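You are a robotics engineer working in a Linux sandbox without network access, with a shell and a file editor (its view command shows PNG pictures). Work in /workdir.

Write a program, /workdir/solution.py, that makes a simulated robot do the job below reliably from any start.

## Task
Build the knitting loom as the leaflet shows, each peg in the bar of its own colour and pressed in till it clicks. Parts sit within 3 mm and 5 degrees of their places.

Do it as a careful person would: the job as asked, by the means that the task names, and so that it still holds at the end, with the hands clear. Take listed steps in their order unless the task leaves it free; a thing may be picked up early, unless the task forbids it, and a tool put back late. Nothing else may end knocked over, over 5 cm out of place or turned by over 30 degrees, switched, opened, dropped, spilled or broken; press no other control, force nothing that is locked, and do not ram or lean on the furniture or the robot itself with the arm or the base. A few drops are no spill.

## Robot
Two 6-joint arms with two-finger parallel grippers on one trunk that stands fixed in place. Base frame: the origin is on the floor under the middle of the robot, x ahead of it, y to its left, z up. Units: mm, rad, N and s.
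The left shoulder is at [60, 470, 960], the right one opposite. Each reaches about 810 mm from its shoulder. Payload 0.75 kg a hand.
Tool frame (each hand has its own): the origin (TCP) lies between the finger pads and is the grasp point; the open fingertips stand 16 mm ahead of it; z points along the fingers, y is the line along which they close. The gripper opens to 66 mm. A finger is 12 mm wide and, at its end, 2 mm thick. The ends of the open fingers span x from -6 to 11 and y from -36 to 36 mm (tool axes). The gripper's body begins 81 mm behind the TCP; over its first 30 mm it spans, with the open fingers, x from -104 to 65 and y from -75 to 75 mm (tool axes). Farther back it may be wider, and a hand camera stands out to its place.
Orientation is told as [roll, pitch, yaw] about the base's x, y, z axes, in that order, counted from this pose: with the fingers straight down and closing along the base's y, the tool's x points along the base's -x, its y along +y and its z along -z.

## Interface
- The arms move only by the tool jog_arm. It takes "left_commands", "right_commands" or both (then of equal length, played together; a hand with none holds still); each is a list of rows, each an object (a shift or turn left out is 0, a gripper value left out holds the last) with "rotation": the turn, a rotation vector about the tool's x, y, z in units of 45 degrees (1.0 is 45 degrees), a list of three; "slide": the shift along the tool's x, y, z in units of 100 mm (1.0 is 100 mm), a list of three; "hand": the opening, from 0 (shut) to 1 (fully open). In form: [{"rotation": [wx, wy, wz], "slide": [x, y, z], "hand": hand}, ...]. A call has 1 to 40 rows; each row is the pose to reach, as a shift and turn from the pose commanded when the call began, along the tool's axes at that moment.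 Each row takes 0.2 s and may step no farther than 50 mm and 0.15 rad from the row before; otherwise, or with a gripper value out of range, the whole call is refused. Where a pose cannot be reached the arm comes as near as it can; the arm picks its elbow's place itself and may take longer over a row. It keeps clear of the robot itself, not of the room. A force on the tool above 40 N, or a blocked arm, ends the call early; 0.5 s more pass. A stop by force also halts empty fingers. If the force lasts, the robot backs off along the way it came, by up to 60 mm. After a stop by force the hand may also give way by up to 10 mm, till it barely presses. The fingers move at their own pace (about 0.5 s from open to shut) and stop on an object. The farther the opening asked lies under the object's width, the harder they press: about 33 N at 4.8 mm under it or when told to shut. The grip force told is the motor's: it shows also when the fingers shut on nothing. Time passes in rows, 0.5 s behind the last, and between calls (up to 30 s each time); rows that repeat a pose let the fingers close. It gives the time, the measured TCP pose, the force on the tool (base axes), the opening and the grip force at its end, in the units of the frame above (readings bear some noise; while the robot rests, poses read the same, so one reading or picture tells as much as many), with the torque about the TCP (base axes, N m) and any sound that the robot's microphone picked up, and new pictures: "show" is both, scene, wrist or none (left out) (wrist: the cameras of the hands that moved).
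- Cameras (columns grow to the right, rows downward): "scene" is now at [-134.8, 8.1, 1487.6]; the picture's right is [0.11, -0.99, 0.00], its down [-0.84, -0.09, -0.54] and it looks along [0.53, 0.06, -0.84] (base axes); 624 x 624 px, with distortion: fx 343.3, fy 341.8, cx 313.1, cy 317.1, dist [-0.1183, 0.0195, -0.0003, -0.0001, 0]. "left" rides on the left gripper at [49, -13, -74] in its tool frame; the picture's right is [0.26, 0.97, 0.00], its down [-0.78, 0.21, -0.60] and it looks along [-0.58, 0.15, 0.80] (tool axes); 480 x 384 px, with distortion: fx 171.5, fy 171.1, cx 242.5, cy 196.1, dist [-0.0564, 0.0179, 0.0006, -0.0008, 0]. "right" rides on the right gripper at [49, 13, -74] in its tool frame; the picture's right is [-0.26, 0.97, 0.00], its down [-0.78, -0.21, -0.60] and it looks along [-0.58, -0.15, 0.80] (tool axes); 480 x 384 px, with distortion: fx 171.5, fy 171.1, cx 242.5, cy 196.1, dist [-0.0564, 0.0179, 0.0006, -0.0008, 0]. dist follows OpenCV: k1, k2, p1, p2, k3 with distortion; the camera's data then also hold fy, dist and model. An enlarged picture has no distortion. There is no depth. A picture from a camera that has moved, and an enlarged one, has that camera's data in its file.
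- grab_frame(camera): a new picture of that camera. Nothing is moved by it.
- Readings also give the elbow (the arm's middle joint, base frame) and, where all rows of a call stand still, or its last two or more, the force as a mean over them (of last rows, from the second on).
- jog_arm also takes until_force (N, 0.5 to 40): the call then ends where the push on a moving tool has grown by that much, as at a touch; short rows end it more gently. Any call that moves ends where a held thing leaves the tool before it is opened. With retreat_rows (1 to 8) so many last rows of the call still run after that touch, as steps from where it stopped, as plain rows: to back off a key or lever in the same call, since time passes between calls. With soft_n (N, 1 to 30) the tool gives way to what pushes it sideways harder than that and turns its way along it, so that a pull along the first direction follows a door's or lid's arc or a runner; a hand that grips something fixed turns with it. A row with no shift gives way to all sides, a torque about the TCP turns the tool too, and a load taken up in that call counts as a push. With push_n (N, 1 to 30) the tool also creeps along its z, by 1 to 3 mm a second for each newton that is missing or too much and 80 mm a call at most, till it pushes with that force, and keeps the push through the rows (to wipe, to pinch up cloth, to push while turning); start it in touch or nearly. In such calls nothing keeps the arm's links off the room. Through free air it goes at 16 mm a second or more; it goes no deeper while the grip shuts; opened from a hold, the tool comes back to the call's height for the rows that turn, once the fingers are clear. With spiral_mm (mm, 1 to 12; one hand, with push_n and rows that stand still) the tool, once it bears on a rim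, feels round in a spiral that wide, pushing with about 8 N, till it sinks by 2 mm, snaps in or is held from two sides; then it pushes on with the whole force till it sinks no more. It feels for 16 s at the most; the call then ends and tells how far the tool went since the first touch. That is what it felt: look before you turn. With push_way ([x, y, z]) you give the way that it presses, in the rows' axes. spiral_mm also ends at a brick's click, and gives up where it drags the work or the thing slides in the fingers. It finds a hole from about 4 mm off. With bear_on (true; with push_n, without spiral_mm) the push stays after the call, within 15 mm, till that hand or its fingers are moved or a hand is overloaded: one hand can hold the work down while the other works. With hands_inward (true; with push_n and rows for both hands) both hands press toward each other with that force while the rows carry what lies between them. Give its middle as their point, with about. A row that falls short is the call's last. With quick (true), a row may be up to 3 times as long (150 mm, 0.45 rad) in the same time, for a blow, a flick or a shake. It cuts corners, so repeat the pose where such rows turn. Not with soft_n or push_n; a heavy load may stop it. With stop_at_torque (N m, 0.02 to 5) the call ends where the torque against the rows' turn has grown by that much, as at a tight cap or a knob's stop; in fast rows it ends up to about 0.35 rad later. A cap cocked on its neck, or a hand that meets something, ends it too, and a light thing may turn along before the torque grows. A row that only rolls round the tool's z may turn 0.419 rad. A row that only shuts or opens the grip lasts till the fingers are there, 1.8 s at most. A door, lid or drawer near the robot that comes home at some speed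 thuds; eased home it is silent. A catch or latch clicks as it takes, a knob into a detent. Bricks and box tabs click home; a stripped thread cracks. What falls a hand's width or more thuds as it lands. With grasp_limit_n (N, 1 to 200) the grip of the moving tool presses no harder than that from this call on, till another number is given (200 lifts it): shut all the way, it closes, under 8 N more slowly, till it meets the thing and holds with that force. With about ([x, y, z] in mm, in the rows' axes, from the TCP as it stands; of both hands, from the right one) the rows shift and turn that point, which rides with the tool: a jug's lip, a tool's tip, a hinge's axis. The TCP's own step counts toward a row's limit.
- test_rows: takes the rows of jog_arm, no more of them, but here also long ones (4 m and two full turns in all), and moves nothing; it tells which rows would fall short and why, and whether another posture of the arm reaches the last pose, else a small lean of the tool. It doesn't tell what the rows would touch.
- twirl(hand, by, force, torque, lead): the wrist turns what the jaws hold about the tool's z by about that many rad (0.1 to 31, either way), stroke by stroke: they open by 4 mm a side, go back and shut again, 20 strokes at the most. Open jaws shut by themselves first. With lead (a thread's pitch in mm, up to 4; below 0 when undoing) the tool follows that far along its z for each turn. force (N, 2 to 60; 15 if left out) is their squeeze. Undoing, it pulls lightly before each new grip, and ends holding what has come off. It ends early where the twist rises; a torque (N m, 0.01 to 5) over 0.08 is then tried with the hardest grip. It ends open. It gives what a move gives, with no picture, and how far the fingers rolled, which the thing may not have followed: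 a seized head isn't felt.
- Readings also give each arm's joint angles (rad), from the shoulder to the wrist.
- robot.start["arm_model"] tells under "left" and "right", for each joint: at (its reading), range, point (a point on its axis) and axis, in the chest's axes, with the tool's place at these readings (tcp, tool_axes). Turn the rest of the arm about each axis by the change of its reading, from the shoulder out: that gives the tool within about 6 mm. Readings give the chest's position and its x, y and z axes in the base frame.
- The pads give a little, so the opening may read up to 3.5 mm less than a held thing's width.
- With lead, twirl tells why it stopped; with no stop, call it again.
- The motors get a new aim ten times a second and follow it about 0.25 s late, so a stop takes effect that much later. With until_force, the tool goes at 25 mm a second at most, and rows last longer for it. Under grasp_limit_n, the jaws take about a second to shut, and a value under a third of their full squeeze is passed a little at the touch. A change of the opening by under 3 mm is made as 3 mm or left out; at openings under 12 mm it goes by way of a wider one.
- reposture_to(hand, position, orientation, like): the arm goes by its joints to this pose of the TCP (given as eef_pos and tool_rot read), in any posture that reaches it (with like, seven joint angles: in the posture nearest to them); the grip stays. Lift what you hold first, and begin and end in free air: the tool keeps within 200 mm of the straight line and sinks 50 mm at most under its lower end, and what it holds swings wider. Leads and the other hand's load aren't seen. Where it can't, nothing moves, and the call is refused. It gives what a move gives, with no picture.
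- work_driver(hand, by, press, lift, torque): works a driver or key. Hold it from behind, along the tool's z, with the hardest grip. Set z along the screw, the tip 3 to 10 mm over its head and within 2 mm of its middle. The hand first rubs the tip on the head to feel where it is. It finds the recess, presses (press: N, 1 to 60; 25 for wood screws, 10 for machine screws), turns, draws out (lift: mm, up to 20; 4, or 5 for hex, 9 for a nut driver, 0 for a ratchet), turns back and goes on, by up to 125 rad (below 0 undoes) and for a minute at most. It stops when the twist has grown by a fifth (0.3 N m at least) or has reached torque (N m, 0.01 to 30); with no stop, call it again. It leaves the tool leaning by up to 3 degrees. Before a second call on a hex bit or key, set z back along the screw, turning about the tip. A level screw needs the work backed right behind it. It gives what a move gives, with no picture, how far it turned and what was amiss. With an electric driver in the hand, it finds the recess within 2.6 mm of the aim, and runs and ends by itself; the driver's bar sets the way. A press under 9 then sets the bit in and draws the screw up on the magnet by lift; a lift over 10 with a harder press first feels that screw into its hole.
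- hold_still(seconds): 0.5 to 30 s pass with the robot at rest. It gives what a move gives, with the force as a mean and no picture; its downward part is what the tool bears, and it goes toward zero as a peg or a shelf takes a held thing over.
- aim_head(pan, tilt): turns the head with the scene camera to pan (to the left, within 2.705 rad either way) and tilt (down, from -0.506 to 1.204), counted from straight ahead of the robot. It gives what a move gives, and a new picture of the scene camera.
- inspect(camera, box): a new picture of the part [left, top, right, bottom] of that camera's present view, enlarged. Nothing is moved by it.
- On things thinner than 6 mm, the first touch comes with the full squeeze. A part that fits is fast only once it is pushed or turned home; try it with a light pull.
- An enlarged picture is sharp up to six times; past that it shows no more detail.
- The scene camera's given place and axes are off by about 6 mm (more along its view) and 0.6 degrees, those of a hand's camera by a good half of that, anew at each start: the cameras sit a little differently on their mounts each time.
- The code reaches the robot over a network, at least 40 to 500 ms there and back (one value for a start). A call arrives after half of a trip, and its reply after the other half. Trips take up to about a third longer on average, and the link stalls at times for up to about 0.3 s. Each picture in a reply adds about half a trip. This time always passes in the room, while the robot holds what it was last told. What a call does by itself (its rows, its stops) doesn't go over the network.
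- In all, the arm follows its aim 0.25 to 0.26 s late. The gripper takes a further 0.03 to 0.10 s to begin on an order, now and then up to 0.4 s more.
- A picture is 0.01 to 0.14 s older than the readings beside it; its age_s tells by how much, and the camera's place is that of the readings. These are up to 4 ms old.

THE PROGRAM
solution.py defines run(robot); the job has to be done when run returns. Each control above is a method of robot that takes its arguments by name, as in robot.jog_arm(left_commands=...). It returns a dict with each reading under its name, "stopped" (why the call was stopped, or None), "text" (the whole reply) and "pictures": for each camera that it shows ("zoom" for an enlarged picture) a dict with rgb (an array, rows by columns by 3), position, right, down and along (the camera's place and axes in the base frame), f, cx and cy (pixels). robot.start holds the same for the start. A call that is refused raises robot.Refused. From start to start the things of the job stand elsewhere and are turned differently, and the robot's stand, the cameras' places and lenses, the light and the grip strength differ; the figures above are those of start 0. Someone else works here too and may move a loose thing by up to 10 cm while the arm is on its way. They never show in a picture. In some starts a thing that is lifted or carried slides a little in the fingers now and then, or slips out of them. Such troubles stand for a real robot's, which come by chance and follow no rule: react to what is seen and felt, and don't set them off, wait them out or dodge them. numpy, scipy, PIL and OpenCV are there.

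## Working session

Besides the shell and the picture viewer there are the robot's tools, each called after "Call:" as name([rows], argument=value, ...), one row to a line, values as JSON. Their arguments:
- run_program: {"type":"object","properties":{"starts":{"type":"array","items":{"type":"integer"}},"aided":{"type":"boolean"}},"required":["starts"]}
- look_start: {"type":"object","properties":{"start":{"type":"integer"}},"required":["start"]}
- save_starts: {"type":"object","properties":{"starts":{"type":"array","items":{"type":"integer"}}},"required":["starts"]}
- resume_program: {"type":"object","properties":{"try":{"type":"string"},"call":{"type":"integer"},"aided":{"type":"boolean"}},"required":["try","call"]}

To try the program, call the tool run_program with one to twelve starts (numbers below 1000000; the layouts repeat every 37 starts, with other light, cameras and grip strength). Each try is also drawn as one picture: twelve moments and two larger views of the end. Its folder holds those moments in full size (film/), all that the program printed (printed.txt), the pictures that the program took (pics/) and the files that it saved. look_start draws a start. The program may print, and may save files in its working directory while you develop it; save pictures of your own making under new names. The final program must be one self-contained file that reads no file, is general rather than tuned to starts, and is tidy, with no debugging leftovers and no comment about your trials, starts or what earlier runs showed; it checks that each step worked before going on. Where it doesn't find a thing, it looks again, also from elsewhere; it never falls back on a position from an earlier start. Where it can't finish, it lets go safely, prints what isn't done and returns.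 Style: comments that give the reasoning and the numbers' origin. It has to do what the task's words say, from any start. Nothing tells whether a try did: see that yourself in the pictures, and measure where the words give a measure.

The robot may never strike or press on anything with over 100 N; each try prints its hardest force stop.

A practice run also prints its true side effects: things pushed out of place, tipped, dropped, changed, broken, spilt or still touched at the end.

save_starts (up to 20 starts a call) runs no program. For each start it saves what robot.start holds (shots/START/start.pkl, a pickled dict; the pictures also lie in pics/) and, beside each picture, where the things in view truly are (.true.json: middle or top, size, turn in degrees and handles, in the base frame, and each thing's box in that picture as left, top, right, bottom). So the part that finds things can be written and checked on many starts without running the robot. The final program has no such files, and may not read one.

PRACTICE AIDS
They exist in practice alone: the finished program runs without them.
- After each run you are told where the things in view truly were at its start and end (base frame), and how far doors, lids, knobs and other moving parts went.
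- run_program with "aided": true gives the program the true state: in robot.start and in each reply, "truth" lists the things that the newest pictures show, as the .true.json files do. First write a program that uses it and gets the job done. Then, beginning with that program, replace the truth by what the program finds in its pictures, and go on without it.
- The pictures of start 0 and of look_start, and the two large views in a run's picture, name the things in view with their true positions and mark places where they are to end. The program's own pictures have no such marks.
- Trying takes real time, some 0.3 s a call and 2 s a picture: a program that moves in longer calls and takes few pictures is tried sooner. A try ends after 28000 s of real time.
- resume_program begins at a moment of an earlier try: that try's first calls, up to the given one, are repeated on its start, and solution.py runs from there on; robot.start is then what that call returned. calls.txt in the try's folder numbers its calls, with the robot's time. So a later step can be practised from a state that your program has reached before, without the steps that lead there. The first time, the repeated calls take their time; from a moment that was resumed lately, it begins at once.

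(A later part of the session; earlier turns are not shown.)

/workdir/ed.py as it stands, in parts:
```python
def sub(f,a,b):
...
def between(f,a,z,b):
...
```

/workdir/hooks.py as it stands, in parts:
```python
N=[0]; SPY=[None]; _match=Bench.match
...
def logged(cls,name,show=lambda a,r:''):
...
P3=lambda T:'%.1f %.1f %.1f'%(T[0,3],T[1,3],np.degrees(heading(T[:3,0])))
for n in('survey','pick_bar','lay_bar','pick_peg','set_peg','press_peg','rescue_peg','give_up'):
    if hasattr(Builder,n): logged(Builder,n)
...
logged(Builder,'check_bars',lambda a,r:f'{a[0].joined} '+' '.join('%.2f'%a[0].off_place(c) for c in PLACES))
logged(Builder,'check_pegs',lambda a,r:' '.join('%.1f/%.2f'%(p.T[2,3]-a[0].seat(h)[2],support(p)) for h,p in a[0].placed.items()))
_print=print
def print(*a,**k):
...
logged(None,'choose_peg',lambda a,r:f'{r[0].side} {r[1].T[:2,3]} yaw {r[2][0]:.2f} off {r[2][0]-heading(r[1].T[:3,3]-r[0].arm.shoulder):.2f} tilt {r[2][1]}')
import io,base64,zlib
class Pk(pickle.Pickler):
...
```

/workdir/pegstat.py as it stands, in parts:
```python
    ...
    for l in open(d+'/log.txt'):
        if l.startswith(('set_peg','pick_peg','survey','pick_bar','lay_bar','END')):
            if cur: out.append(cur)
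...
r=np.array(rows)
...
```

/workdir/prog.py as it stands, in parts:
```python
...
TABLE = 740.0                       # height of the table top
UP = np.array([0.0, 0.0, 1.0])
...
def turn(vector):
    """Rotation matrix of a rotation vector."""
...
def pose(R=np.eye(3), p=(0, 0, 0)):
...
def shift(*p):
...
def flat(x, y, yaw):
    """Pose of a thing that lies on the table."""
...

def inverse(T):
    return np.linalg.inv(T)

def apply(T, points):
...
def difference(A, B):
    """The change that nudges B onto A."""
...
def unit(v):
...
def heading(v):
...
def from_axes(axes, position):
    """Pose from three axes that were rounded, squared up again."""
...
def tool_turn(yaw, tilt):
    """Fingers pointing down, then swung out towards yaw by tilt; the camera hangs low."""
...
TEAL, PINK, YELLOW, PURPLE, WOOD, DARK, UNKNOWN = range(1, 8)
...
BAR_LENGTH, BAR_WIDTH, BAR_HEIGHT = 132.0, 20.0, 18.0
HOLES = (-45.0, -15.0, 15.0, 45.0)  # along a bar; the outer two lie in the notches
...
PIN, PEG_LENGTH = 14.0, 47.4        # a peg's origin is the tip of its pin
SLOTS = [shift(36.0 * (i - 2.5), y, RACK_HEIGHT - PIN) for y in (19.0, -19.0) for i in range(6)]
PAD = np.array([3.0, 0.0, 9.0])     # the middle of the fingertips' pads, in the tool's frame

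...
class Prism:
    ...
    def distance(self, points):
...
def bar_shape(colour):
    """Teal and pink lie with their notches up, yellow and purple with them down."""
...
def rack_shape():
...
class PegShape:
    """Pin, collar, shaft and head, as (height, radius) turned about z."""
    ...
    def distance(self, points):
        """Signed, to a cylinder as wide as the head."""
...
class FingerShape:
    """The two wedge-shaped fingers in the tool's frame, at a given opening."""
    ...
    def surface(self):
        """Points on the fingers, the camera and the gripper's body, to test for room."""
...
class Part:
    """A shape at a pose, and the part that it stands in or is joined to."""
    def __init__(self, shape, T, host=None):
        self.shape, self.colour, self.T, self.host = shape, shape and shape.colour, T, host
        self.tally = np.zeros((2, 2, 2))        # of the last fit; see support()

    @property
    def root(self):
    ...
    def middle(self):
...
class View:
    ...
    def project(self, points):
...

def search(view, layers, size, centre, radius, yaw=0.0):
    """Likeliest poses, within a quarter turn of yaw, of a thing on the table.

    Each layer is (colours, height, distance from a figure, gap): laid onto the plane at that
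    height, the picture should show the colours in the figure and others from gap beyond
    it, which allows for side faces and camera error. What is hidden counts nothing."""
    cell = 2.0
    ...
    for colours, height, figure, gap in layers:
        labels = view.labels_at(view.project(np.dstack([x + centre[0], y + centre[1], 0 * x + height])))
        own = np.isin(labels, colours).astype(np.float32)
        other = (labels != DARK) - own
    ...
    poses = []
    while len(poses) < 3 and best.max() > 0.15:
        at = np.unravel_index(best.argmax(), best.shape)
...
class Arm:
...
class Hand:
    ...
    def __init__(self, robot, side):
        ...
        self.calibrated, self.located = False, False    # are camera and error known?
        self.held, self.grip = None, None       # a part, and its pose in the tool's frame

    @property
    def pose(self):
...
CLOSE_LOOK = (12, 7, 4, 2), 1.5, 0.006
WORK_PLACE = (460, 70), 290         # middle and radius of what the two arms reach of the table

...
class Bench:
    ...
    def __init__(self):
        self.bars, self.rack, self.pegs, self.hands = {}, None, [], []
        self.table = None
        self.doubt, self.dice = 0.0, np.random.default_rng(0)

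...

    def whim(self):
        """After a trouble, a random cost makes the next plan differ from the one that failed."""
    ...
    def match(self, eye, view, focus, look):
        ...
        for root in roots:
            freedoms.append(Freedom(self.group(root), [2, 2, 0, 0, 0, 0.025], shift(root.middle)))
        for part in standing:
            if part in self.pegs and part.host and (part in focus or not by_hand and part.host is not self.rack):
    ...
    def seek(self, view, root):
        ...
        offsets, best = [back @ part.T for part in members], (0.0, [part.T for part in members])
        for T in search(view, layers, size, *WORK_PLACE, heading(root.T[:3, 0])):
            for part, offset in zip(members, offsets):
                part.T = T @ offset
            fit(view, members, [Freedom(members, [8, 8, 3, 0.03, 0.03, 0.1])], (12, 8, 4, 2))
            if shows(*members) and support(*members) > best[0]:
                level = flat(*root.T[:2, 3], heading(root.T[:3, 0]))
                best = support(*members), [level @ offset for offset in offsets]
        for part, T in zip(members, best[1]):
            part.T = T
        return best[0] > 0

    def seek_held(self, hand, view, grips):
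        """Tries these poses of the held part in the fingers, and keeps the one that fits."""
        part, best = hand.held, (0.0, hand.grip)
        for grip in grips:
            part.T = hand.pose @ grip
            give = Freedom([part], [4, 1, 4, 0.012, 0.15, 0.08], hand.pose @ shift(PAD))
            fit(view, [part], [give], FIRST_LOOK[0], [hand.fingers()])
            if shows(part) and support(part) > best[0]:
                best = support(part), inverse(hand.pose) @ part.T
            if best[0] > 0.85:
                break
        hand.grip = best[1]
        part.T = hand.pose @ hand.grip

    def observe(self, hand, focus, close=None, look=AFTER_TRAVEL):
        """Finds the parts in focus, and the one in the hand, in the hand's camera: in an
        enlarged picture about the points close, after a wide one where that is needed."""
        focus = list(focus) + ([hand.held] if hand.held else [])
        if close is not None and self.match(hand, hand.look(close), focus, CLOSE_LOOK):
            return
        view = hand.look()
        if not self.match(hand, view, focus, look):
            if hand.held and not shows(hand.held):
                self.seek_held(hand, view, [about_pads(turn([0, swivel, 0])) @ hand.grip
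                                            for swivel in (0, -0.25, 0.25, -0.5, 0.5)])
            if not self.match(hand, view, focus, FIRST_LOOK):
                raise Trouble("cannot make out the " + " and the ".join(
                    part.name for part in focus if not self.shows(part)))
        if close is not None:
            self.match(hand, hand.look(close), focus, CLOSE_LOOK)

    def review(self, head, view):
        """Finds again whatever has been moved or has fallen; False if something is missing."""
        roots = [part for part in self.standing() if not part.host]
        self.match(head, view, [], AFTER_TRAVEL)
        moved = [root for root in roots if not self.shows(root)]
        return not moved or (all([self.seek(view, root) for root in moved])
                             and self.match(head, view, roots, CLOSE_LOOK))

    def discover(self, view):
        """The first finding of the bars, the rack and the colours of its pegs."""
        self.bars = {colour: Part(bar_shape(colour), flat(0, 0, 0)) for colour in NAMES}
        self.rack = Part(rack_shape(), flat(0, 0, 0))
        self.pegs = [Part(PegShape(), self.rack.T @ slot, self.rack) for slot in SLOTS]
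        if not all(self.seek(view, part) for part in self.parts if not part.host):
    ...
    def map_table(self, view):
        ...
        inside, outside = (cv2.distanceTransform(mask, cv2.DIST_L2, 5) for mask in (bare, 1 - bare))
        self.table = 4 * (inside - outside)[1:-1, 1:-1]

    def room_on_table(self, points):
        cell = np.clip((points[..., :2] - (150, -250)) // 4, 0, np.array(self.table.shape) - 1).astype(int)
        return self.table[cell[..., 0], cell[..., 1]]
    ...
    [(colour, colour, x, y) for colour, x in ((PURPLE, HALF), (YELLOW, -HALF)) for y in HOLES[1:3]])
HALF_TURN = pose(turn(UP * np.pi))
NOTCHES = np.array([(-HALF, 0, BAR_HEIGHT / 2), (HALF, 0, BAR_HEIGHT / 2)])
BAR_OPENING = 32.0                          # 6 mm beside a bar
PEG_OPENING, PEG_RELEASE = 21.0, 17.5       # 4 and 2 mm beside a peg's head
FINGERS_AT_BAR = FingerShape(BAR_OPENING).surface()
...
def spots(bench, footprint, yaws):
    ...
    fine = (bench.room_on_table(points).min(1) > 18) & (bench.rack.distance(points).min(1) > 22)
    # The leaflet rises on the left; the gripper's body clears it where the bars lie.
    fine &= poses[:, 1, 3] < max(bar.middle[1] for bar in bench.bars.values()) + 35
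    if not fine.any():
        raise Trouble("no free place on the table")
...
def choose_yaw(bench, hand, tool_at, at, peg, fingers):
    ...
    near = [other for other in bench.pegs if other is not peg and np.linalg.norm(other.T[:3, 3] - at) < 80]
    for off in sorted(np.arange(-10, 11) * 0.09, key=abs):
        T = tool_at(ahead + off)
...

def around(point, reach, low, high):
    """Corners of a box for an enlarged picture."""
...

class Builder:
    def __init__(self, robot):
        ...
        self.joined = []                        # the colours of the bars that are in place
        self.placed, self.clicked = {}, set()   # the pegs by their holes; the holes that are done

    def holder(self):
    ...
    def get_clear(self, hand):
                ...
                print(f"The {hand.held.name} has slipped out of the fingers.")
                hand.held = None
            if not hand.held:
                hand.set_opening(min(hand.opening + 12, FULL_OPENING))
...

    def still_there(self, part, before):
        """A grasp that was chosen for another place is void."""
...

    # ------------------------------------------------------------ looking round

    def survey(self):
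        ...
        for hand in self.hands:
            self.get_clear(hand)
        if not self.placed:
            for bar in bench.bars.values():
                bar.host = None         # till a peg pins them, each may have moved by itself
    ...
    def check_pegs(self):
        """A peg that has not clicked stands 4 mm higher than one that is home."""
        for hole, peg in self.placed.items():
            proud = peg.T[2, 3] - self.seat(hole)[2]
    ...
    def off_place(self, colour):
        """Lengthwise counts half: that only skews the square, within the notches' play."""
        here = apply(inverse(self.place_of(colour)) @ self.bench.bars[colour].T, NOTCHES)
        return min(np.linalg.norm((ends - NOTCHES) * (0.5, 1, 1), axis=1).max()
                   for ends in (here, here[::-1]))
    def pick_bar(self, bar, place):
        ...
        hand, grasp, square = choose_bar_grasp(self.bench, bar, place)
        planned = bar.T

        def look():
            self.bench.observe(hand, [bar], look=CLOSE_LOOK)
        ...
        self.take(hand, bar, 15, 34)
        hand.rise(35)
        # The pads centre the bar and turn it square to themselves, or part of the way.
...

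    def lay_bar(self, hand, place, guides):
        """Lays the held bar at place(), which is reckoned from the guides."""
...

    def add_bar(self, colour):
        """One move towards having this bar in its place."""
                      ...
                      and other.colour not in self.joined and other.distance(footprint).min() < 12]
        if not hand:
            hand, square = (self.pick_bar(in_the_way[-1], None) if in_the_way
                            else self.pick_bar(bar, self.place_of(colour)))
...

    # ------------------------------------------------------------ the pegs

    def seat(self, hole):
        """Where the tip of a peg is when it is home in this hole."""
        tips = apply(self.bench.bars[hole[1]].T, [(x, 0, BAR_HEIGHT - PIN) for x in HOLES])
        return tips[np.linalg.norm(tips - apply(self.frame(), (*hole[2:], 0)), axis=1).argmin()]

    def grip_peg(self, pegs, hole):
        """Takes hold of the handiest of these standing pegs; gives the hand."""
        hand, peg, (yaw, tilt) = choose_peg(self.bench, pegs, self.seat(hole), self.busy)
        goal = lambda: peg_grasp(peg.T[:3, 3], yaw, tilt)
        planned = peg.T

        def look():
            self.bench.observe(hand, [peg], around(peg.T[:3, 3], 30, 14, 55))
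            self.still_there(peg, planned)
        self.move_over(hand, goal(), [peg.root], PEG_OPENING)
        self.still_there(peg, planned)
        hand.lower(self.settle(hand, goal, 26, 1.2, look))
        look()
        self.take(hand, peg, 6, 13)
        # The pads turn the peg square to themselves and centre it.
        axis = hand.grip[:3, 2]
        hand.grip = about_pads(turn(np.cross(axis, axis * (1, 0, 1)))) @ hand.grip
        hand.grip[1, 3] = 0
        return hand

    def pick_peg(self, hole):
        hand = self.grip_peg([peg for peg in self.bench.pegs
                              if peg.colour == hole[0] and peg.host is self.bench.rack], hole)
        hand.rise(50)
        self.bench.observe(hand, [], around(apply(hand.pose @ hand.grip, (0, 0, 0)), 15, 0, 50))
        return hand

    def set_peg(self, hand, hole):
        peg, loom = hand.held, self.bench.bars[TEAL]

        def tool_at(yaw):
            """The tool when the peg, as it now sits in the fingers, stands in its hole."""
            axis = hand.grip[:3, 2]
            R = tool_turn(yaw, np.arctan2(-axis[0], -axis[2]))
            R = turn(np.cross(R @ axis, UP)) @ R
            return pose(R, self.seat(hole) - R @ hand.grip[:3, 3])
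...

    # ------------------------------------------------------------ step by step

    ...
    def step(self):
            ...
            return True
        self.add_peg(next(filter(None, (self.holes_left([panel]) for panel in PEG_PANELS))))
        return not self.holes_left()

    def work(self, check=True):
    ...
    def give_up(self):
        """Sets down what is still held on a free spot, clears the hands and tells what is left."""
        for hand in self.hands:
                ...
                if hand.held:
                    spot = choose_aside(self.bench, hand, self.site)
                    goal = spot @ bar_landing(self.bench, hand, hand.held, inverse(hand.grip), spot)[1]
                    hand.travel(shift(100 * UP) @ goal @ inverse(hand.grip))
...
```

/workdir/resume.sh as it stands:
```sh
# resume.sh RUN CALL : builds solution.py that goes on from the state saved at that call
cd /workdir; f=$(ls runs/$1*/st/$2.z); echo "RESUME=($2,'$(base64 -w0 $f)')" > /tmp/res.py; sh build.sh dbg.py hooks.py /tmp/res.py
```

View /workdir/m.png

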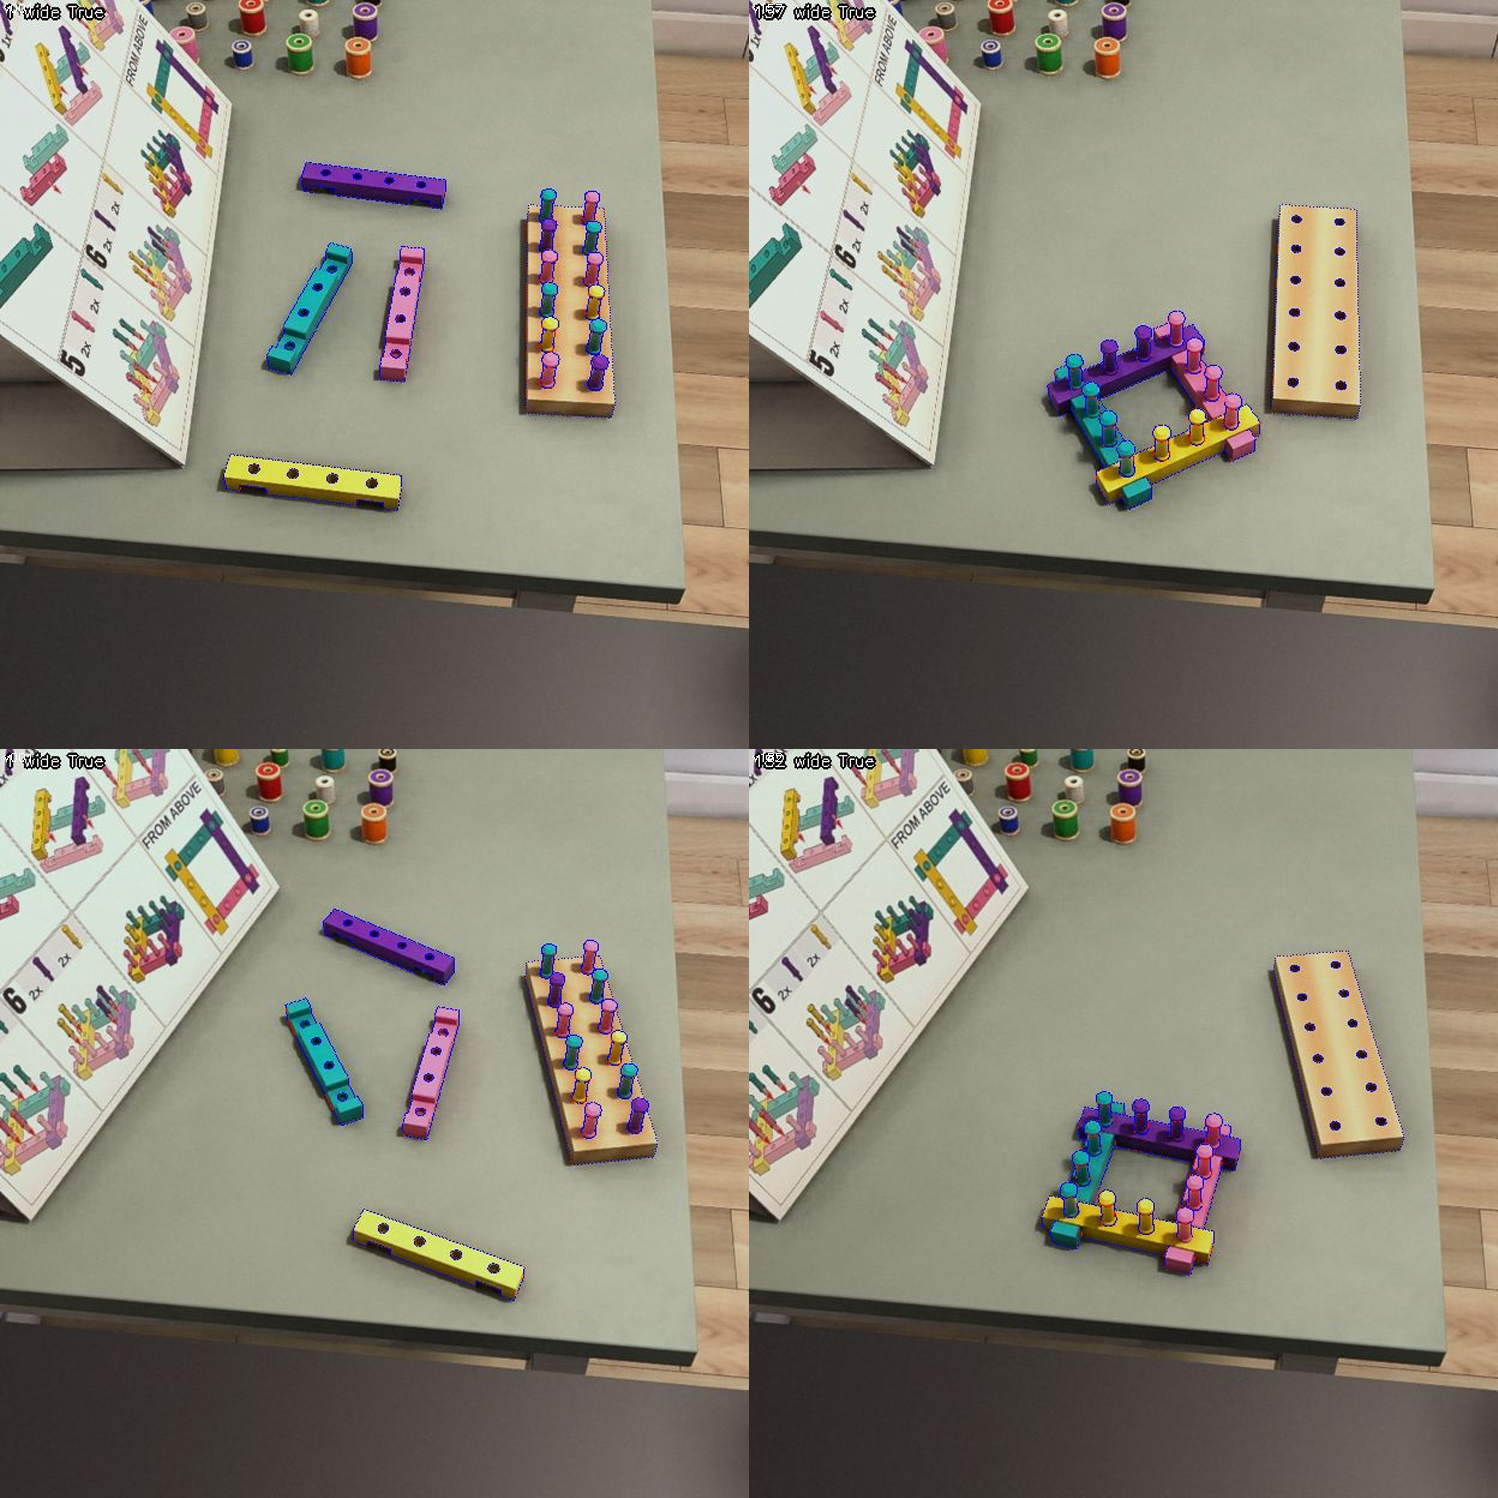

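```bash
cd /workdir && python3 - <<'EOF'
from ed import *
# ---- geometry / shapes
sub('a','''def inverse(T):''','''HALF_TURN = pose(turn(UP * np.pi))


def inverse(T):''')
sub('f','''HALF_TURN = pose(turn(UP * np.pi))
''','')
sub('b','''PAD = np.array(''','''SOCKETS = [shift(x, 0, BAR_HEIGHT - PIN) for x in HOLES]    # a peg's pose, home in a bar
LYING = pose(turn([0, 1.55, 0]), (-PEG_LENGTH / 2, 0, 5.6))     # and on collar and head, along x
PAD = np.array(''')
sub('b','''        self.tally = np.zeros((2, 2, 2))        # of the last fit; see support()
''','''        self.perched = False                    # has it fallen onto something else?
        self.tally = np.zeros((2, 2, 2))        # of the last fit; see support()
''')
# ---- search
sub('c','''def search(view, layers, size, centre, radius, yaw=0.0):
    """Likeliest poses, within a quarter turn of yaw, of a thing on the table.
''','''def search(view, layers, size, centre, radius, yaw=0.0, known=()):
    """Poses of a thing on the table, within a quarter turn of yaw, the likeliest first.
''')
sub('c','''    it, which allows for side faces and camera error. What is hidden counts nothing."""''',
'''    it, which allows for side faces and camera error. What is hidden, or is one of the known
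    parts, counts nothing."""''')
sub('c','''        labels = view.labels_at(view.project(np.dstack([x + centre[0], y + centre[1], 0 * x + height])))
''','''        plane = np.dstack([x + centre[0], y + centre[1], 0 * x + height])
        labels = view.labels_at(view.project(plane))
        for part in known:
            labels[hidden_by(part, view.T[:3, 3], plane.reshape(-1, 3)).reshape(x.shape)] = DARK
''')
sub('c','''    while len(poses) < 3 and best.max() > 0.15:''','''    while best.max() > 0.15:''')
# ---- hand
sub('d','''        self.held, self.grip = None, None       # a part, and its pose in the tool's frame
''','''        self.held, self.grip = None, None       # a part, and its pose in the tool's frame
        self.taken_at = None                    # pose, error and lag when it was taken
''')
# ---- bench
sub('e','''WORK_PLACE = (460, 70), 290 ''','''OUT_OF_SIGHT = flat(-2000, 0, 0)    # the pose of what has yet to be found
WORK_PLACE = (460, 70), 290 ''')
sub('e','''        self.table = None
''','''        self.table, self.left = None, None      # the map of the table, and its last usable y
''')
sub('e','''    def whim(self):''','''    def free(self, host):
        """The holes of a bar or of the rack in which no peg stands, as poses in its frame."""
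        pegs = [peg for peg in self.standing() if peg in self.pegs]
        return [socket for socket in (SLOTS if host is self.rack else SOCKETS)
                if all(peg.distance(apply(host.T @ socket, 20 * UP)) > 0 for peg in pegs)]

    def whim(self):''')
sub('e','''            freedoms.append(Freedom(self.group(root), [2, 2, 0, 0, 0, 0.025], shift(root.middle)))
''','''            play = [2, 2, 3, 0.08, 0.08, 0.05] if root.perched else [2, 2, 0, 0, 0, 0.025]
            freedoms.append(Freedom(self.group(root), play, shift(root.middle)))
''')
sub('e','''        for T in search(view, layers, size, *WORK_PLACE, heading(root.T[:3, 0])):''',
'''        for T in search(view, layers, size, *WORK_PLACE, heading(root.T[:3, 0]))[:3]:''')
sub('e','''            part.T = T
        return best[0] > 0

''','''            part.T = T
        if root.perched and best[0]:
            self.perch(view, root)
        return best[0] > 0

    def perch(self, view, part):
        """A fallen part that seems to lie in another lies on it, nearer along the line of sight."""
        axis = part.T[:3, 2] * 20 if part in self.pegs else part.T[:3, 0] * 60
        spine, sight = part.middle + np.outer(np.linspace(-1, 1, 21), axis), view.T[:3, 3] - part.middle
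        for height in range(0, 60, 2):
            lift = sight * height / sight[2]
            if all(other.distance(spine + lift).min() > 0.6 * (part.middle[2] - TABLE)
                   for other in self.standing() if other is not part):
                break
        part.T, part.perched = shift(lift) @ part.T, height > 0

    def seek_peg(self, view, peg):
        """A peg that is not where it was has dropped into a free hole, or lies somewhere."""
        others = [part for part in self.standing() if part is not peg]
        spots = search(view, [([peg.colour], TABLE + 6, rectangle(PEG_LENGTH, 10), 4)], PEG_LENGTH,
                       *WORK_PLACE, known=[part for part in others if part.colour == peg.colour])
        spots = [T for T in spots if self.room_on_table(T[:3, 3]) > 0][:3]
        guesses = [(T @ flip @ LYING, None) for T in spots for flip in (np.eye(4), HALF_TURN)]
        guesses += [(host.T @ socket, host) for host in others if host not in self.pegs
                    for socket in self.free(host)]
        best = 0.0, peg.T, peg.host, peg.perched
        for T, host in guesses:
            peg.T, peg.perched, play = T, False, [0.4, 0.4, 3, 0.02, 0.02, 0]
            if not host:
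                self.perch(view, peg)
                play = [4, 4, 3, 0.2, 0.2, 0.1] if peg.perched else [4, 4, 0, 0, 0, 0.1]
            fit(view, [peg], [Freedom([peg], play, shift(peg.middle))], (7, 4, 2), others)
            if shows(peg) and seen(peg) * support(peg) > best[0]:
                best = seen(peg) * support(peg), peg.T, host, peg.perched
        score, peg.T, peg.host, peg.perched = best
        return score > 0

''')
between('e','''    def review(self, head, view):''','''    def discover(''','''    def review(self, head, view):
        """Finds again whatever has been moved or has fallen; False if something is missing."""
        self.match(head, view, [], AFTER_TRAVEL)
        moved = [part for part in self.standing() if not part.host and not self.shows(part)]
        gone = [peg for peg in self.pegs if peg in self.standing() and peg.host and self.shows(peg.root)
                and seen(peg) > 40 and support(peg) < 0.2]
        found = [(self.seek_peg if part in self.pegs else self.seek)(view, part) for part in moved]
        for peg in gone:
            self.seek_peg(view, peg)
        roots = [part for part in self.standing() if not part.host]
        return not moved + gone or all(found) and self.match(head, view, roots, CLOSE_LOOK)

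''')
sub('e','''Part(bar_shape(colour), flat(0, 0, 0))''','''Part(bar_shape(colour), OUT_OF_SIGHT)''')
sub('e','''Part(rack_shape(), flat(0, 0, 0))''','''Part(rack_shape(), OUT_OF_SIGHT)''')
sub('e','''        self.table = 4 * (inside - outside)[1:-1, 1:-1]
''','''        self.table = 4 * (inside - outside)[1:-1, 1:-1]
        # The leaflet rises on the left; the gripper's body clears it where the bars lie.
        self.left = max(bar.middle[1] for bar in self.bars.values()) + 35
''')
# ---- plan
sub('f','''    # The leaflet rises on the left; the gripper's body clears it where the bars lie.
    fine &= poses[:, 1, 3] < max(bar.middle[1] for bar in bench.bars.values()) + 35
''','''    fine &= poses[:, 1, 3] < bench.left
''')
sub('f','np.arange(-10, 11) * 0.09','np.arange(-15, 16) * 0.09')
open('src/f_plan.py','a').write('''

def tilt_of(grip):
    """The tool's tilt at which a peg that is held so stands upright."""
    return np.arctan2(-grip[0, 2], -grip[2, 2])


def over_hole(grip, hole, yaw):
    """The tool when a peg that is held so stands with its tip at this point."""
    R = tool_turn(yaw, tilt_of(grip))
    R = turn(np.cross(R @ grip[:3, 2], UP)) @ R
    return pose(R, hole - R @ grip[:3, 3])


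def choose_approach(bench, hand, grip, hole, peg):
    return choose_yaw(bench, hand, lambda yaw: over_hole(grip, hole, yaw), hole, peg, FINGERS_AT_HOLE)


# ---------------------------------------------------------------- planning for a fallen peg

def pinch(yaw, pitch, along):
    """The tool in a lying peg's frame, its fingertips 1 mm above the table."""
    return inverse(LYING) @ shift(-3 * UP) @ bar_grasp(yaw, pitch, 0, along, FINGERS_AT_PEG)


# Leaning 0.62 rad over the head, the gripper's body clears the table by 20 mm, and again by
# 35 mm when it has stood the peg up. Any other pinch serves only to lay the peg down handier.
STANDING_UP = 0.0, -0.62, 12


def effort(bench, hand, tool, peg, fingers=FINGERS_AT_PEG):
    return hand.strain(tool) + crowding(bench.room(apply(tool, fingers) + 3 * UP, [peg]))


def choose_socket(bench, hand, grip, hole, peg):
    """(cost, slot). Held at an awkward angle, a peg may go more easily into a free slot of
    the rack, to be taken anew, than into its hole; for the hole itself the slot is None."""
    return min(((choose_approach(bench, hand, grip, at, peg)[0], slot) for at, slot in [(hole, None)]
                + [((bench.rack.T @ slot)[:3, 3], slot) for slot in bench.free(bench.rack)]),
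               key=lambda option: option[0])


def standing_up_costs(bench, hole, peg):
    return {hand: choose_socket(bench, hand, inverse(pinch(*STANDING_UP)), hole, peg)[0]
            for hand in bench.hands}


def choose_pinch(bench, peg, hole):
    """(hand, grasp, opening) for a lying peg. Pinched askew, it turns square to the pads."""
    then, best = standing_up_costs(bench, hole, peg), (np.inf, None, None, None)
    for skew in (0, -0.35, 0.35, -0.7, 0.7):
        opening = PEG_OPENING + 18 * abs(skew)
        fingers = FingerShape(opening).surface()
        for hand, way, pitch, along in product(bench.hands, (0.0, np.pi), (-0.62, -0.3, 0, 0.3, 0.6), (12, 2)):
            direct = (way, pitch, along) == STANDING_UP and then[hand] < 12
            cost = (skew / 0.4) ** 2 + (then[hand] if direct else 12 + pitch ** 2) + bench.whim()
            if cost < best[0]:
                grasp = pinch(way + skew, pitch, along)
                cost += effort(bench, hand, peg.T @ grasp, peg, fingers)
            if cost < best[0]:
                best = cost, hand, grasp, opening
    if best[1] is None:
        raise Trouble(f"the {peg.name} is out of reach")
    return best[1:]


def choose_peg_aside(bench, hand, hole):
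    """Where to lay the held peg down so that a hand can stand it up from there."""
    peg, grasp = hand.held, pinch(*STANDING_UP)
    poses, points = spots(bench, FOOTPRINT * 0.4, np.arange(16) * np.pi / 8)
    room = np.min([part.distance(points).min(1) for part in bench.standing()], 0)
    then, best = standing_up_costs(bench, hole, peg), (30.0, None)
    for T in bench.dice.permutation(poses[room > 22])[:1500] @ LYING:
        for taker in bench.hands:
            tools = (hand, T @ inverse(hand.grip)), (taker, T @ grasp)
            if then[taker] + sum(one.strain(tool) for one, tool in tools) < best[0]:
                cost = then[taker] + sum(effort(bench, one, tool, peg) for one, tool in tools)
                best = min(best, (cost, T), key=lambda option: option[0])
    if best[1] is None:
        raise Trouble(f"no way to stand the {peg.name} up")
    return best[1]
''')
# ---- builder
sub('g','''        self.placed, self.clicked = {}, set()   # the pegs by their holes; the holes that are done
''','''        self.clicked = set()                    # the holes that are done
''')
sub('g','''                hand.held = None
            if not''','''                hand.held.T, hand.held.perched, hand.held = OUT_OF_SIGHT, True, None
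            if not''')
between('g','''    def still_there(''','''    # ------------------------------------------------------------ looking round''','''    def take(self, hand, part, goal, opening):
        """Comes down round a part till the tool is at goal(), and shuts the fingers on it."""
        planned, is_peg = part.T, part in self.bench.pegs

        def look():
            if is_peg:
                self.bench.observe(hand, [part], around(part.middle, 30, -10, 31))
            else:
                self.bench.observe(hand, [part], look=CLOSE_LOOK)
            still_there()

        def still_there():
            """A grasp that was chosen for another place is void."""
            change = difference(part.T, planned)
            if np.linalg.norm(change[:3]) > 12 or abs(change[5]) > 0.2 and not part.host:
                raise Trouble(f"the {part.name} has been moved")
        self.move_over(hand, goal(), [part.root if is_peg else part], opening)
        still_there()
        # The fingertips hover just over the part's top.
        hand.lower(self.settle(hand, goal, *((26, 1.2) if is_peg else (22, 2.0)), look))
        look()
        above = self.miss(hand, goal())[1]
        if above > 7:
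            raise Trouble(f"the fingers do not get down round the {part.name}")
        if above > 1.5 and is_peg and not part.host:
            hand.lower(above)       # the middle of a lying peg is only 6 mm high
            look()
        hand.set_opening(0)
        if not (6 < hand.opening < 14 if is_peg else 15 < hand.opening < 34):
            raise Trouble(f"no grip on the {part.name}")
        hand.held, hand.grip, part.host, part.perched = part, inverse(hand.pose) @ part.T, None, False
        hand.taken_at = hand.pose, hand.error, hand.lag.copy()
        if is_peg:
            hand.grip = squared(hand.grip)

    def let_go(self, hand, opening, T, host=None):
        hand.held.T, hand.held.host, hand.held = T, host, None
        hand.set_opening(opening)
        hand.rise(45)

    def lay(self, hand, place, guides=()):
        """Lays the held part at place(), which is reckoned from the guides: none, teal for
        pink, or both of them for a cross bar."""
        part, crossing = hand.held, len(guides) > 1
        goal = lambda: place() @ inverse(hand.grip)
        # The fingers hide all but the guide that lies under the camera.
        eye = (goal() @ hand.camera)[:3, 3]
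        focus = sorted(guides, key=lambda guide: np.linalg.norm(guide.middle - eye))[:1]

        def look():
            points = np.vstack([apply(bar.T, FOOTPRINT) for bar in [part] + focus])
            before_fingers = points[apply(inverse(hand.pose), points)[:, 0] > 0]
            self.bench.observe(hand, focus, before_fingers if guides else None)
        # The way down, as (height, miss allowed). Crossing bars may clash at their corners
        # below 18 mm; at 9 the notches engage, and their chamfers take up 1.5 mm. The last
        # stage stops short of the table, as a blocked arm pushes outward.
        stages = ((12.5, 1.0), (5, 1.0), (0.3, 2.5)) if crossing else ((0.8, 0.9 if guides else 4.0),)
        self.move_over(hand, goal(), focus)
        blocked = 0
        for attempt in range(7):
            above = self.settle(hand, goal, 22 if crossing else 6, 0.8 if guides else 2.5, look)
            for stage, (height, allowed) in enumerate(stages):
                hand.lower(above - height, (goal() - hand.pose)[:2, 3] * (stage == 0))
                look()
                sideways, above, _ = self.miss(hand, goal())
                if crossing:
                    sideways = max(notch_offset(part, guide) for guide in (focus if stage else guides))
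                if above > height + 2.5 or sideways > allowed * (1 + 0.1 * attempt):
                    break
            else:
                return self.let_go(hand, BAR_OPENING, place())
            hand.rise(20 if crossing else 6)
            blocked += stage > 0
            if blocked > 1:
                break
        raise Trouble(f"the {part.name} does not go into its place")

''')
sub('g','''class Builder:''','''def notch_offset(bar, other):
    """How far the notches of two crossing bars are apart, along the one or the other."""
    offsets = apply(inverse(bar.T) @ other.T, NOTCHES)[:, None] - NOTCHES
    return abs(offsets[..., :2]).max(2).min()


def squared(grip):
    """The pads centre a peg and turn it square to themselves. Its x is put ahead, as in LYING."""
    axis, across = unit(grip[:3, 2] * (1, 0, 1)), np.array([0, -np.copysign(1, grip[0, 2]), 0])
    tip = apply(grip, 35 * UP) * (1, 0, 1) - 35 * axis
    return from_axes([np.cross(across, axis), across, axis], tip)


class Builder:''')
sub('g','''        if not self.placed:
            for bar in bench.bars.values():''','''        pinned = any(peg.host in bench.bars.values() for peg in bench.pegs)
        if not pinned:
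            for bar in bench.bars.values():''')
sub('g','''        if not self.placed:
            self.check_bars()''','''        if not pinned:
            self.check_bars()''')
sub('g','''in self.placed.items():''','''in self.placed().items():''')
sub('g','''        here = apply(inverse(self.place_of(colour)) @ self.bench.bars[colour].T, NOTCHES)
''','''        if self.bench.bars[colour].perched:
            return np.inf
        here = apply(inverse(self.place_of(colour)) @ self.bench.bars[colour].T, NOTCHES)
''')
between('g','''        planned = bar.T

        def look():''','''        hand.rise(35)''','''        self.take(hand, bar, lambda: bar.T @ grasp, BAR_OPENING if square else FULL_OPENING)
''')
between('g','''    def lay_bar(''','''    def add_bar(''','')
between('g','''        if not hand:
            hand, square''','''    # ------------------------------------------------------------ the pegs''','''        # A bar that has fallen onto others has to go first.
        in_the_way = [other for other in bars.values() if other.perched] or in_the_way
        if not hand:
            first = in_the_way[-1] if in_the_way else bar
            hand, square = self.pick_bar(first, self.place_of(colour) if first is bar else None)
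        if hand.held is bar and square and in_the_way in ([], [bar]):
            self.pink_tries += colour == PINK
            aim = shift(0, -GAP_ERROR * (colour == PINK), 0)
            place, guides = lambda: self.place_of(colour) @ aim, self.joined[:2]
        else:
            aside = choose_aside(self.bench, hand, self.site)
            place, guides = lambda: aside, []
        flip = bar_landing(self.bench, hand, hand.held, inverse(hand.grip), place())[1]
        self.lay(hand, lambda: place() @ flip, [bars[guide] for guide in guides])

''')
sub('g','''def around(point''','''GAP_ERROR = 1.1     # checked by the head, pink comes to lie that much nearer teal than the hand aims


def around(point''')
between('g','''    def seat(self, hole):''','''    # ------------------------------------------------------------ step by step''','''    def seat(self, hole):
        """Where the tip of a peg is when it is home in this hole."""
        tips = (self.bench.bars[hole[1]].T @ SOCKETS)[:, :3, 3]
        return tips[np.linalg.norm(tips - apply(self.frame(), (*hole[2:], 0)), axis=1).argmin()]

    def placed(self):
        """The pegs that stand in a hole of their colour, by their holes."""
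        return {hole: peg for peg in self.bench.pegs if peg.host in self.bench.bars.values()
                for panel in PEG_PANELS for hole in panel
                if hole[0] == peg.colour and np.linalg.norm(peg.T[:3, 3] - self.seat(hole)) < 15}

    def grip_peg(self, pegs, hole):
        """Takes hold of the handiest of these standing pegs; gives the hand."""
        hand, peg, (yaw, tilt) = choose_peg(self.bench, pegs, self.seat(hole), self.busy)
        self.take(hand, peg, lambda: peg_grasp(peg.T[:3, 3], yaw, tilt), PEG_OPENING)
        return hand

    def pick_peg(self, hole):
        """A fallen peg waits till the rack is emptier, unless it lies on or in the loom."""
        pegs = [peg for peg in self.bench.pegs
                if peg.colour == hole[0] and peg not in self.placed().values()]
        standing = [peg for peg in pegs if peg.host]
        fallen = [peg for peg in pegs if not peg.host and (
            not standing or np.linalg.norm(peg.middle - self.frame()[:3, 3]) < 75)]
        if fallen:
            hand, grasp, opening = choose_pinch(self.bench, fallen[0], self.seat(hole))
            self.take(hand, fallen[0], lambda: fallen[0].T @ grasp, opening)
        else:
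            hand = self.grip_peg(standing, hole)
        hand.rise(50)
        self.bench.observe(hand, [], around(apply(hand.pose @ hand.grip, PegShape.centre), 20, -25, 25))
        return hand

    def insert(self, hand, root, seat):
        """Brings the held peg's pin into the hole of the loom or the rack at seat(). Gives the
        command with which it would be home, and what was heard."""
        peg = hand.held
        yaw = choose_approach(self.bench, hand, hand.grip, seat(), peg)[1]
        if yaw is None:
            raise Trouble("the hole is out of reach")
        goal = lambda: over_hole(hand.grip, seat(), yaw)
        close = lambda: around(seat(), 28, 5, 50)
        look = lambda: self.bench.observe(hand, [root], close())
        self.move_over(hand, shift(PIN * UP) @ goal(), [root])
        self.settle(hand, goal, PIN + 18, 4.0, look)
        for _ in range(5):
            above = self.settle(hand, goal, PIN + 5, 0.7, look)
            home = shift(-above * UP) @ hand.command
            heard = hand.lower(above - 5)
            self.bench.match(hand, hand.look(close()), [root], CLOSE_LOOK)
            if self.miss(hand, goal())[1] < PIN - 2:
                return home, heard
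            hand.rise(15)
        raise Trouble(f"the {peg.name} does not find its hole")

    def press_peg(self, hand, hole, home, heard=""):
        """The pin resists over its last 4 mm and clicks at 12 to 15 N."""
        peg = hand.held
        for force in (16, 23, 30):
            if "snap" not in heard:
                heard += hand.press(home, force, self.seat(hole))
        if "snap" in heard:
            self.clicked.add(hole)
        hand.send([home] * 3, speed=10.0, may_stop=True)
        self.let_go(hand, PEG_RELEASE, shift(self.seat(hole)), self.bench.bars[hole[1]])
        if hole not in self.clicked:
            raise Trouble(f"the {peg.name} did not click")

    def add_peg(self, holes):
        """One move towards filling these holes; True if a peg went in. The far holes come
        first, so that no peg stands between the camera and a hole."""
        bench, hand = self.bench, self.holder()
        holes = [hole for hole in holes if not hand or hole[0] == hand.held.colour] or holes
        hole = max(holes, key=lambda hole: np.linalg.norm(self.seat(hole) - self.hands[1].arm.shoulder))
        if not hand and hole in self.placed():
            hand = self.grip_peg([self.placed()[hole]], hole)
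            self.press_peg(hand, hole, shift(-4 * UP) @ hand.command)
            return True
        hand, cost, slot = hand or self.pick_peg(hole), 0.0, None
        if not 0.25 < tilt_of(hand.grip) < 0.8:
            cost, slot = choose_socket(bench, hand, hand.grip, self.seat(hole), hand.held)
        if cost > 16:
            aside = choose_peg_aside(bench, hand, self.seat(hole))
            self.lay(hand, lambda: aside)
        elif slot is not None:
            home = self.insert(hand, bench.rack, lambda: (bench.rack.T @ slot)[:3, 3])[0]
            hand.send([shift(UP) @ home], speed=3.0)
            self.let_go(hand, PEG_RELEASE, bench.rack.T @ slot, bench.rack)
        else:
            self.press_peg(hand, hole, *self.insert(hand, bench.bars[TEAL], lambda: self.seat(hole)))
        return hole in self.clicked

''')
sub('g','''        self.add_peg(next(filter(None, (self.holes_left([panel]) for panel in PEG_PANELS))))
        return not self.holes_left()
''','''        holes = next(filter(None, (self.holes_left([panel]) for panel in PEG_PANELS)))
        return not self.add_peg(holes) or not self.holes_left()
''')
sub('g','''Sets down what is still held on a free spot, clears''','''Puts what is still held back where it was taken, clears''')
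between('g','''                    spot = choose_aside(self.bench, hand, self.site)
                    goal''','''                    self.get_clear(hand)
            except''','''                    goal, hand.error, hand.lag = hand.taken_at
                    hand.travel(shift(120 * UP) @ goal)
                    hand.come_down_to(shift(22 * UP) @ goal)
                    hand.lower(21)
                    self.let_go(hand, hand.opening + 10, goal @ hand.grip)
''')
sub('hooks.py',"""('survey','pick_bar','lay_bar','pick_peg','set_peg','press_peg','rescue_peg','give_up')""","""('survey','pick_bar','lay','pick_peg','insert','press_peg','give_up')""")
sub('hooks.py',"a[0].placed.items()","a[0].placed().items()")
sub('hooks.py',"import io,base64","""logged(Bench,'seek_peg',lambda a,r:f'{a[2].name} {r} {a[2].middle} axis {a[2].T[:3,2]} host {a[2].host and a[2].host.name} perched {a[2].perched}')
logged(Bench,'perch',lambda a,r:a[2] not in a[0].pegs and f'{a[2].name} {a[2].middle}')
logged(None,'choose_pinch',lambda a,r:f'{r[0].side} tilt {tilt_of(inverse(r[1])):.2f} open {r[2]:.0f} z{(a[1].T@r[1])[:3,2]} strain {r[0].strain(a[1].T@r[1]):.1f} effort {effort(a[0],r[0],a[1].T@r[1],a[1]):.1f}')
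logged(None,'choose_peg_aside',lambda a,r:f'{r[:3,3]} axis {r[:3,2]}')
logged(None,'choose_socket',lambda a,r:f'{a[1].side} tilt {tilt_of(a[2]):.2f} cost {r[0]:.1f} {None if r[1] is None else r[1][:2,3]}')
logged(None,'notch_offset',lambda a,r:'%.2f'%r)
import io,base64""")
sub('pegstat.py',"('set_peg','pick_peg','survey','pick_bar','lay_bar','END')","('insert','pick_peg','survey','pick_bar','lay','END')")
EOF
sed -i "s/set_peg/insert/g" pegstat.py; sh build.sh dbg.py hooks.py; python3 -c "exec(open('/workdir/solution.py').read())"; cat > /tmp/plan.py <<'EOF'
exec(open('/workdir/prog.py').read()); exec(open('/workdir/dbg.py').read())
import io,zlib,sys
class Upk(pickle.Unpickler):
    def persistent_load(s,k): return None if k in('spy','big') else globals()[k]
def state(run,k):
    fs=sorted(glob.glob(f'/workdir/runs/{run}/st/*.z'),key=lambda f:int(os.path.basename(f)[:-2]))
    b=Upk(io.BytesIO(zlib.decompress(open(fs[k],'rb').read()))).load()
    for p in b.bench.parts: p.__dict__.setdefault('perched',False)
    b.__dict__.pop('placed',0); b.bench.__dict__.setdefault('left',210)
    return b
rng=np.random.default_rng(1)
for run in('033_start0','033_start17','033_start10','033_start44'):
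  for k in(-12,-9,-5,-1):
    b=state(run,k); B=b.bench
    for h in B.hands: h.error*=0
    holes=next(filter(None,(b.holes_left([p]) for p in PEG_PANELS))); hole=max(holes,key=lambda hole:np.linalg.norm(b.seat(hole)-b.hands[1].arm.shoulder))
    peg=[p for p in B.pegs if p.colour==hole[0] and p.host is B.rack][0]; peg.host=None
    out=[]
    for i in range(3):
        while True:
            peg.T=flat(rng.uniform(290,600),rng.uniform(-110,200),rng.uniform(0,7))@LYING
            if min(o.distance(apply(peg.T,np.outer([0,15,30,47],UP))).min() for o in B.parts if o is not peg)>6: break
        t=time.time()
        try:
            hand,grasp,op=choose_pinch(B,peg,b.seat(hole)); s='%s t%.1f e%.0f'%(hand.side[0],tilt_of(inverse(grasp)),effort(B,hand,peg.T@grasp,peg,FingerShape(op).surface()))
            hand.held,hand.grip=peg,squared(inverse(grasp)); c,slot=choose_socket(B,hand,hand.grip,b.seat(hole),peg); s+=' c%.0f'%c
            if c>16:
                T=choose_peg_aside(B,hand,b.seat(hole)); s+=' >%s'%T[:2,3].round(); peg.T=T; hand.held=None
                hand,grasp,op=choose_pinch(B,peg,b.seat(hole)); s+=' %s t%.1f e%.0f'%(hand.side[0],tilt_of(inverse(grasp)),effort(B,hand,peg.T@grasp,peg))
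        except Trouble as e: s=str(e)
        for h in B.hands: h.held=None
        out.append(s+' %.0fs'%(time.time()-t))
    print(run[4:],k,[round(float(v),1) for v in standing_up_costs(B,b.seat(hole),peg).values()],*out,sep=' | ')
EOF
python3 /tmp/plan.py
```

```text
Traceback (most recent call last):
  File "/tmp/plan.py", line 14, in <module>
    b=state(run,k); B=b.bench
  File "/tmp/plan.py", line 7, in state
    b=Upk(io.BytesIO(zlib.decompress(open(fs[k],'rb').read()))).load()
AttributeError: Can't get attribute 'Refused' on <module '__main__' from '/tmp/plan.py'>
```

```bash
cd /workdir && sed -i 's/^class Upk/class Refused(Exception): pass\nclass Upk/' /tmp/plan.py && python3 /tmp/plan.py
```

```text
start0 | -12 | [0.4, 1.1] | l t-1.6 e0 c3354 >[345. 213.] l t0.9 e0 1s | l t-0.9 e12 c63 >[398. 205.] l t0.9 e0 2s | l t0.9 e0 c0 0s
start0 | -9 | [0.8, 0.2] | l t-0.9 e3 cinf >[338. -77.] r t0.9 e0 2s | l t2.1 e0 c3382 >[311. -63.] r t0.9 e0 2s | l t1.6 e0 c348 >[326. 169.] l t0.9 e0 2s
start0 | -5 | [0.8, 0.6] | r t0.9 e5 c1 1s | l t0.9 e4 c1 1s | r t0.9 e0 c1 1s
start0 | -1 | [0.8, 0.0] | l t-1.2 e0 cinf >[350. -41.] r t0.9 e0 2s | r t-1.0 e4 cinf >[350. -53.] r t0.9 e0 3s | l t2.2 e0 c3443 >[323. -63.] r t0.9 e0 3s
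start17 | -12 | [0.0, 0.9] | l t0.9 e0 c0 0s | l t0.9 e2 c0 0s | l t2.2 e0 c2537 >[381. 189.] l t0.9 e0 2s
start17 | -9 | [0.0, 0.1] | r t1.6 e0 c348 >[362. -65.] r t0.9 e0 2s | l t1.6 e0 c728 >[342. 163.] l t0.9 e0 2s | r t0.9 e1 c0 0s
start17 | -5 | [1.5, 0.2] | l t2.2 e0 c3444 >[338. 217.] l t0.9 e0 3s | l t2.2 e1 c3444 >[333. 225.] l t0.9 e0 3s | l t2.1 e1 c3383 >[321. 225.] l t0.9 e0 3s
start17 | -1 | [1.2, 0.0] | l t-1.6 e0 c3355 >[326. -29.] r t0.9 e0 3s | l t-0.9 e1 c23 >[326. -41.] r t0.9 e0 3s | l t-0.9 e3 c23 >[362. -53.] r t0.9 e0 3s
start10 | -12 | [0.0, 1.2] | r t-0.9 e1 cinf >[506.  73.] l t0.9 e11 2s | l t2.1 e4 c2524 >[489. 177.] l t0.9 e0 2s | l t1.2 e0 c1 0s
start10 | -9 | [0.0, 0.0] | l t0.9 e2 c0 0s | l t-1.6 e0 cinf >[501. 189.] l t0.9 e0 2s | l t-0.9 e1 c12 0s
start10 | -5 | [0.3, 0.0] | r t2.1 e1 c2524 >[451.  54.] l t0.9 e0 3s | the pink peg is out of reach 1s | l t1.9 e0 c2094 >[326. 205.] l t0.9 e0 3s
start10 | -1 | [0.4, 0.0] | l t-1.6 e16 c4387 >[321. 225.] l t0.9 e0 3s | l t2.1 e0 c2524 >[309. 225.] l t0.9 e0 3s | l t0.9 e0 c0 1s
start44 | -12 | [0.0, 0.9] | l t2.1 e0 c3206 >[304. 208.] l t0.9 e0 2s | no way to stand the teal peg up 1s | l t0.9 e2 c0 0s
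start44 | -9 | [0.0, 0.0] | r t1.6 e0 c348 >[ 313. -102.] r t0.9 e0 2s | l t0.9 e3 c0 1s | l t2.1 e0 c3382 >[410. 169.] l t0.9 e0 2s
start44 | -5 | [0.9, 0.6] | l t1.9 e0 c2094 >[374. 193.] l t0.9 e0 3s | l t1.9 e1 c2094 >[374. 193.] l t0.9 e0 3s | r t2.1 e3 c3205 >[451.  42.] l t0.9 e0 3s
start44 | -1 | [0.7, 0.0] | l t-1.0 e0 c109 >[463. 102.] l t0.9 e0 3s | l t2.1 e4 c3205 >[350. 205.] l t0.9 e0 3s | l t2.1 e2 c2524 >[340. 208.] l t0.9 e0 3s
```

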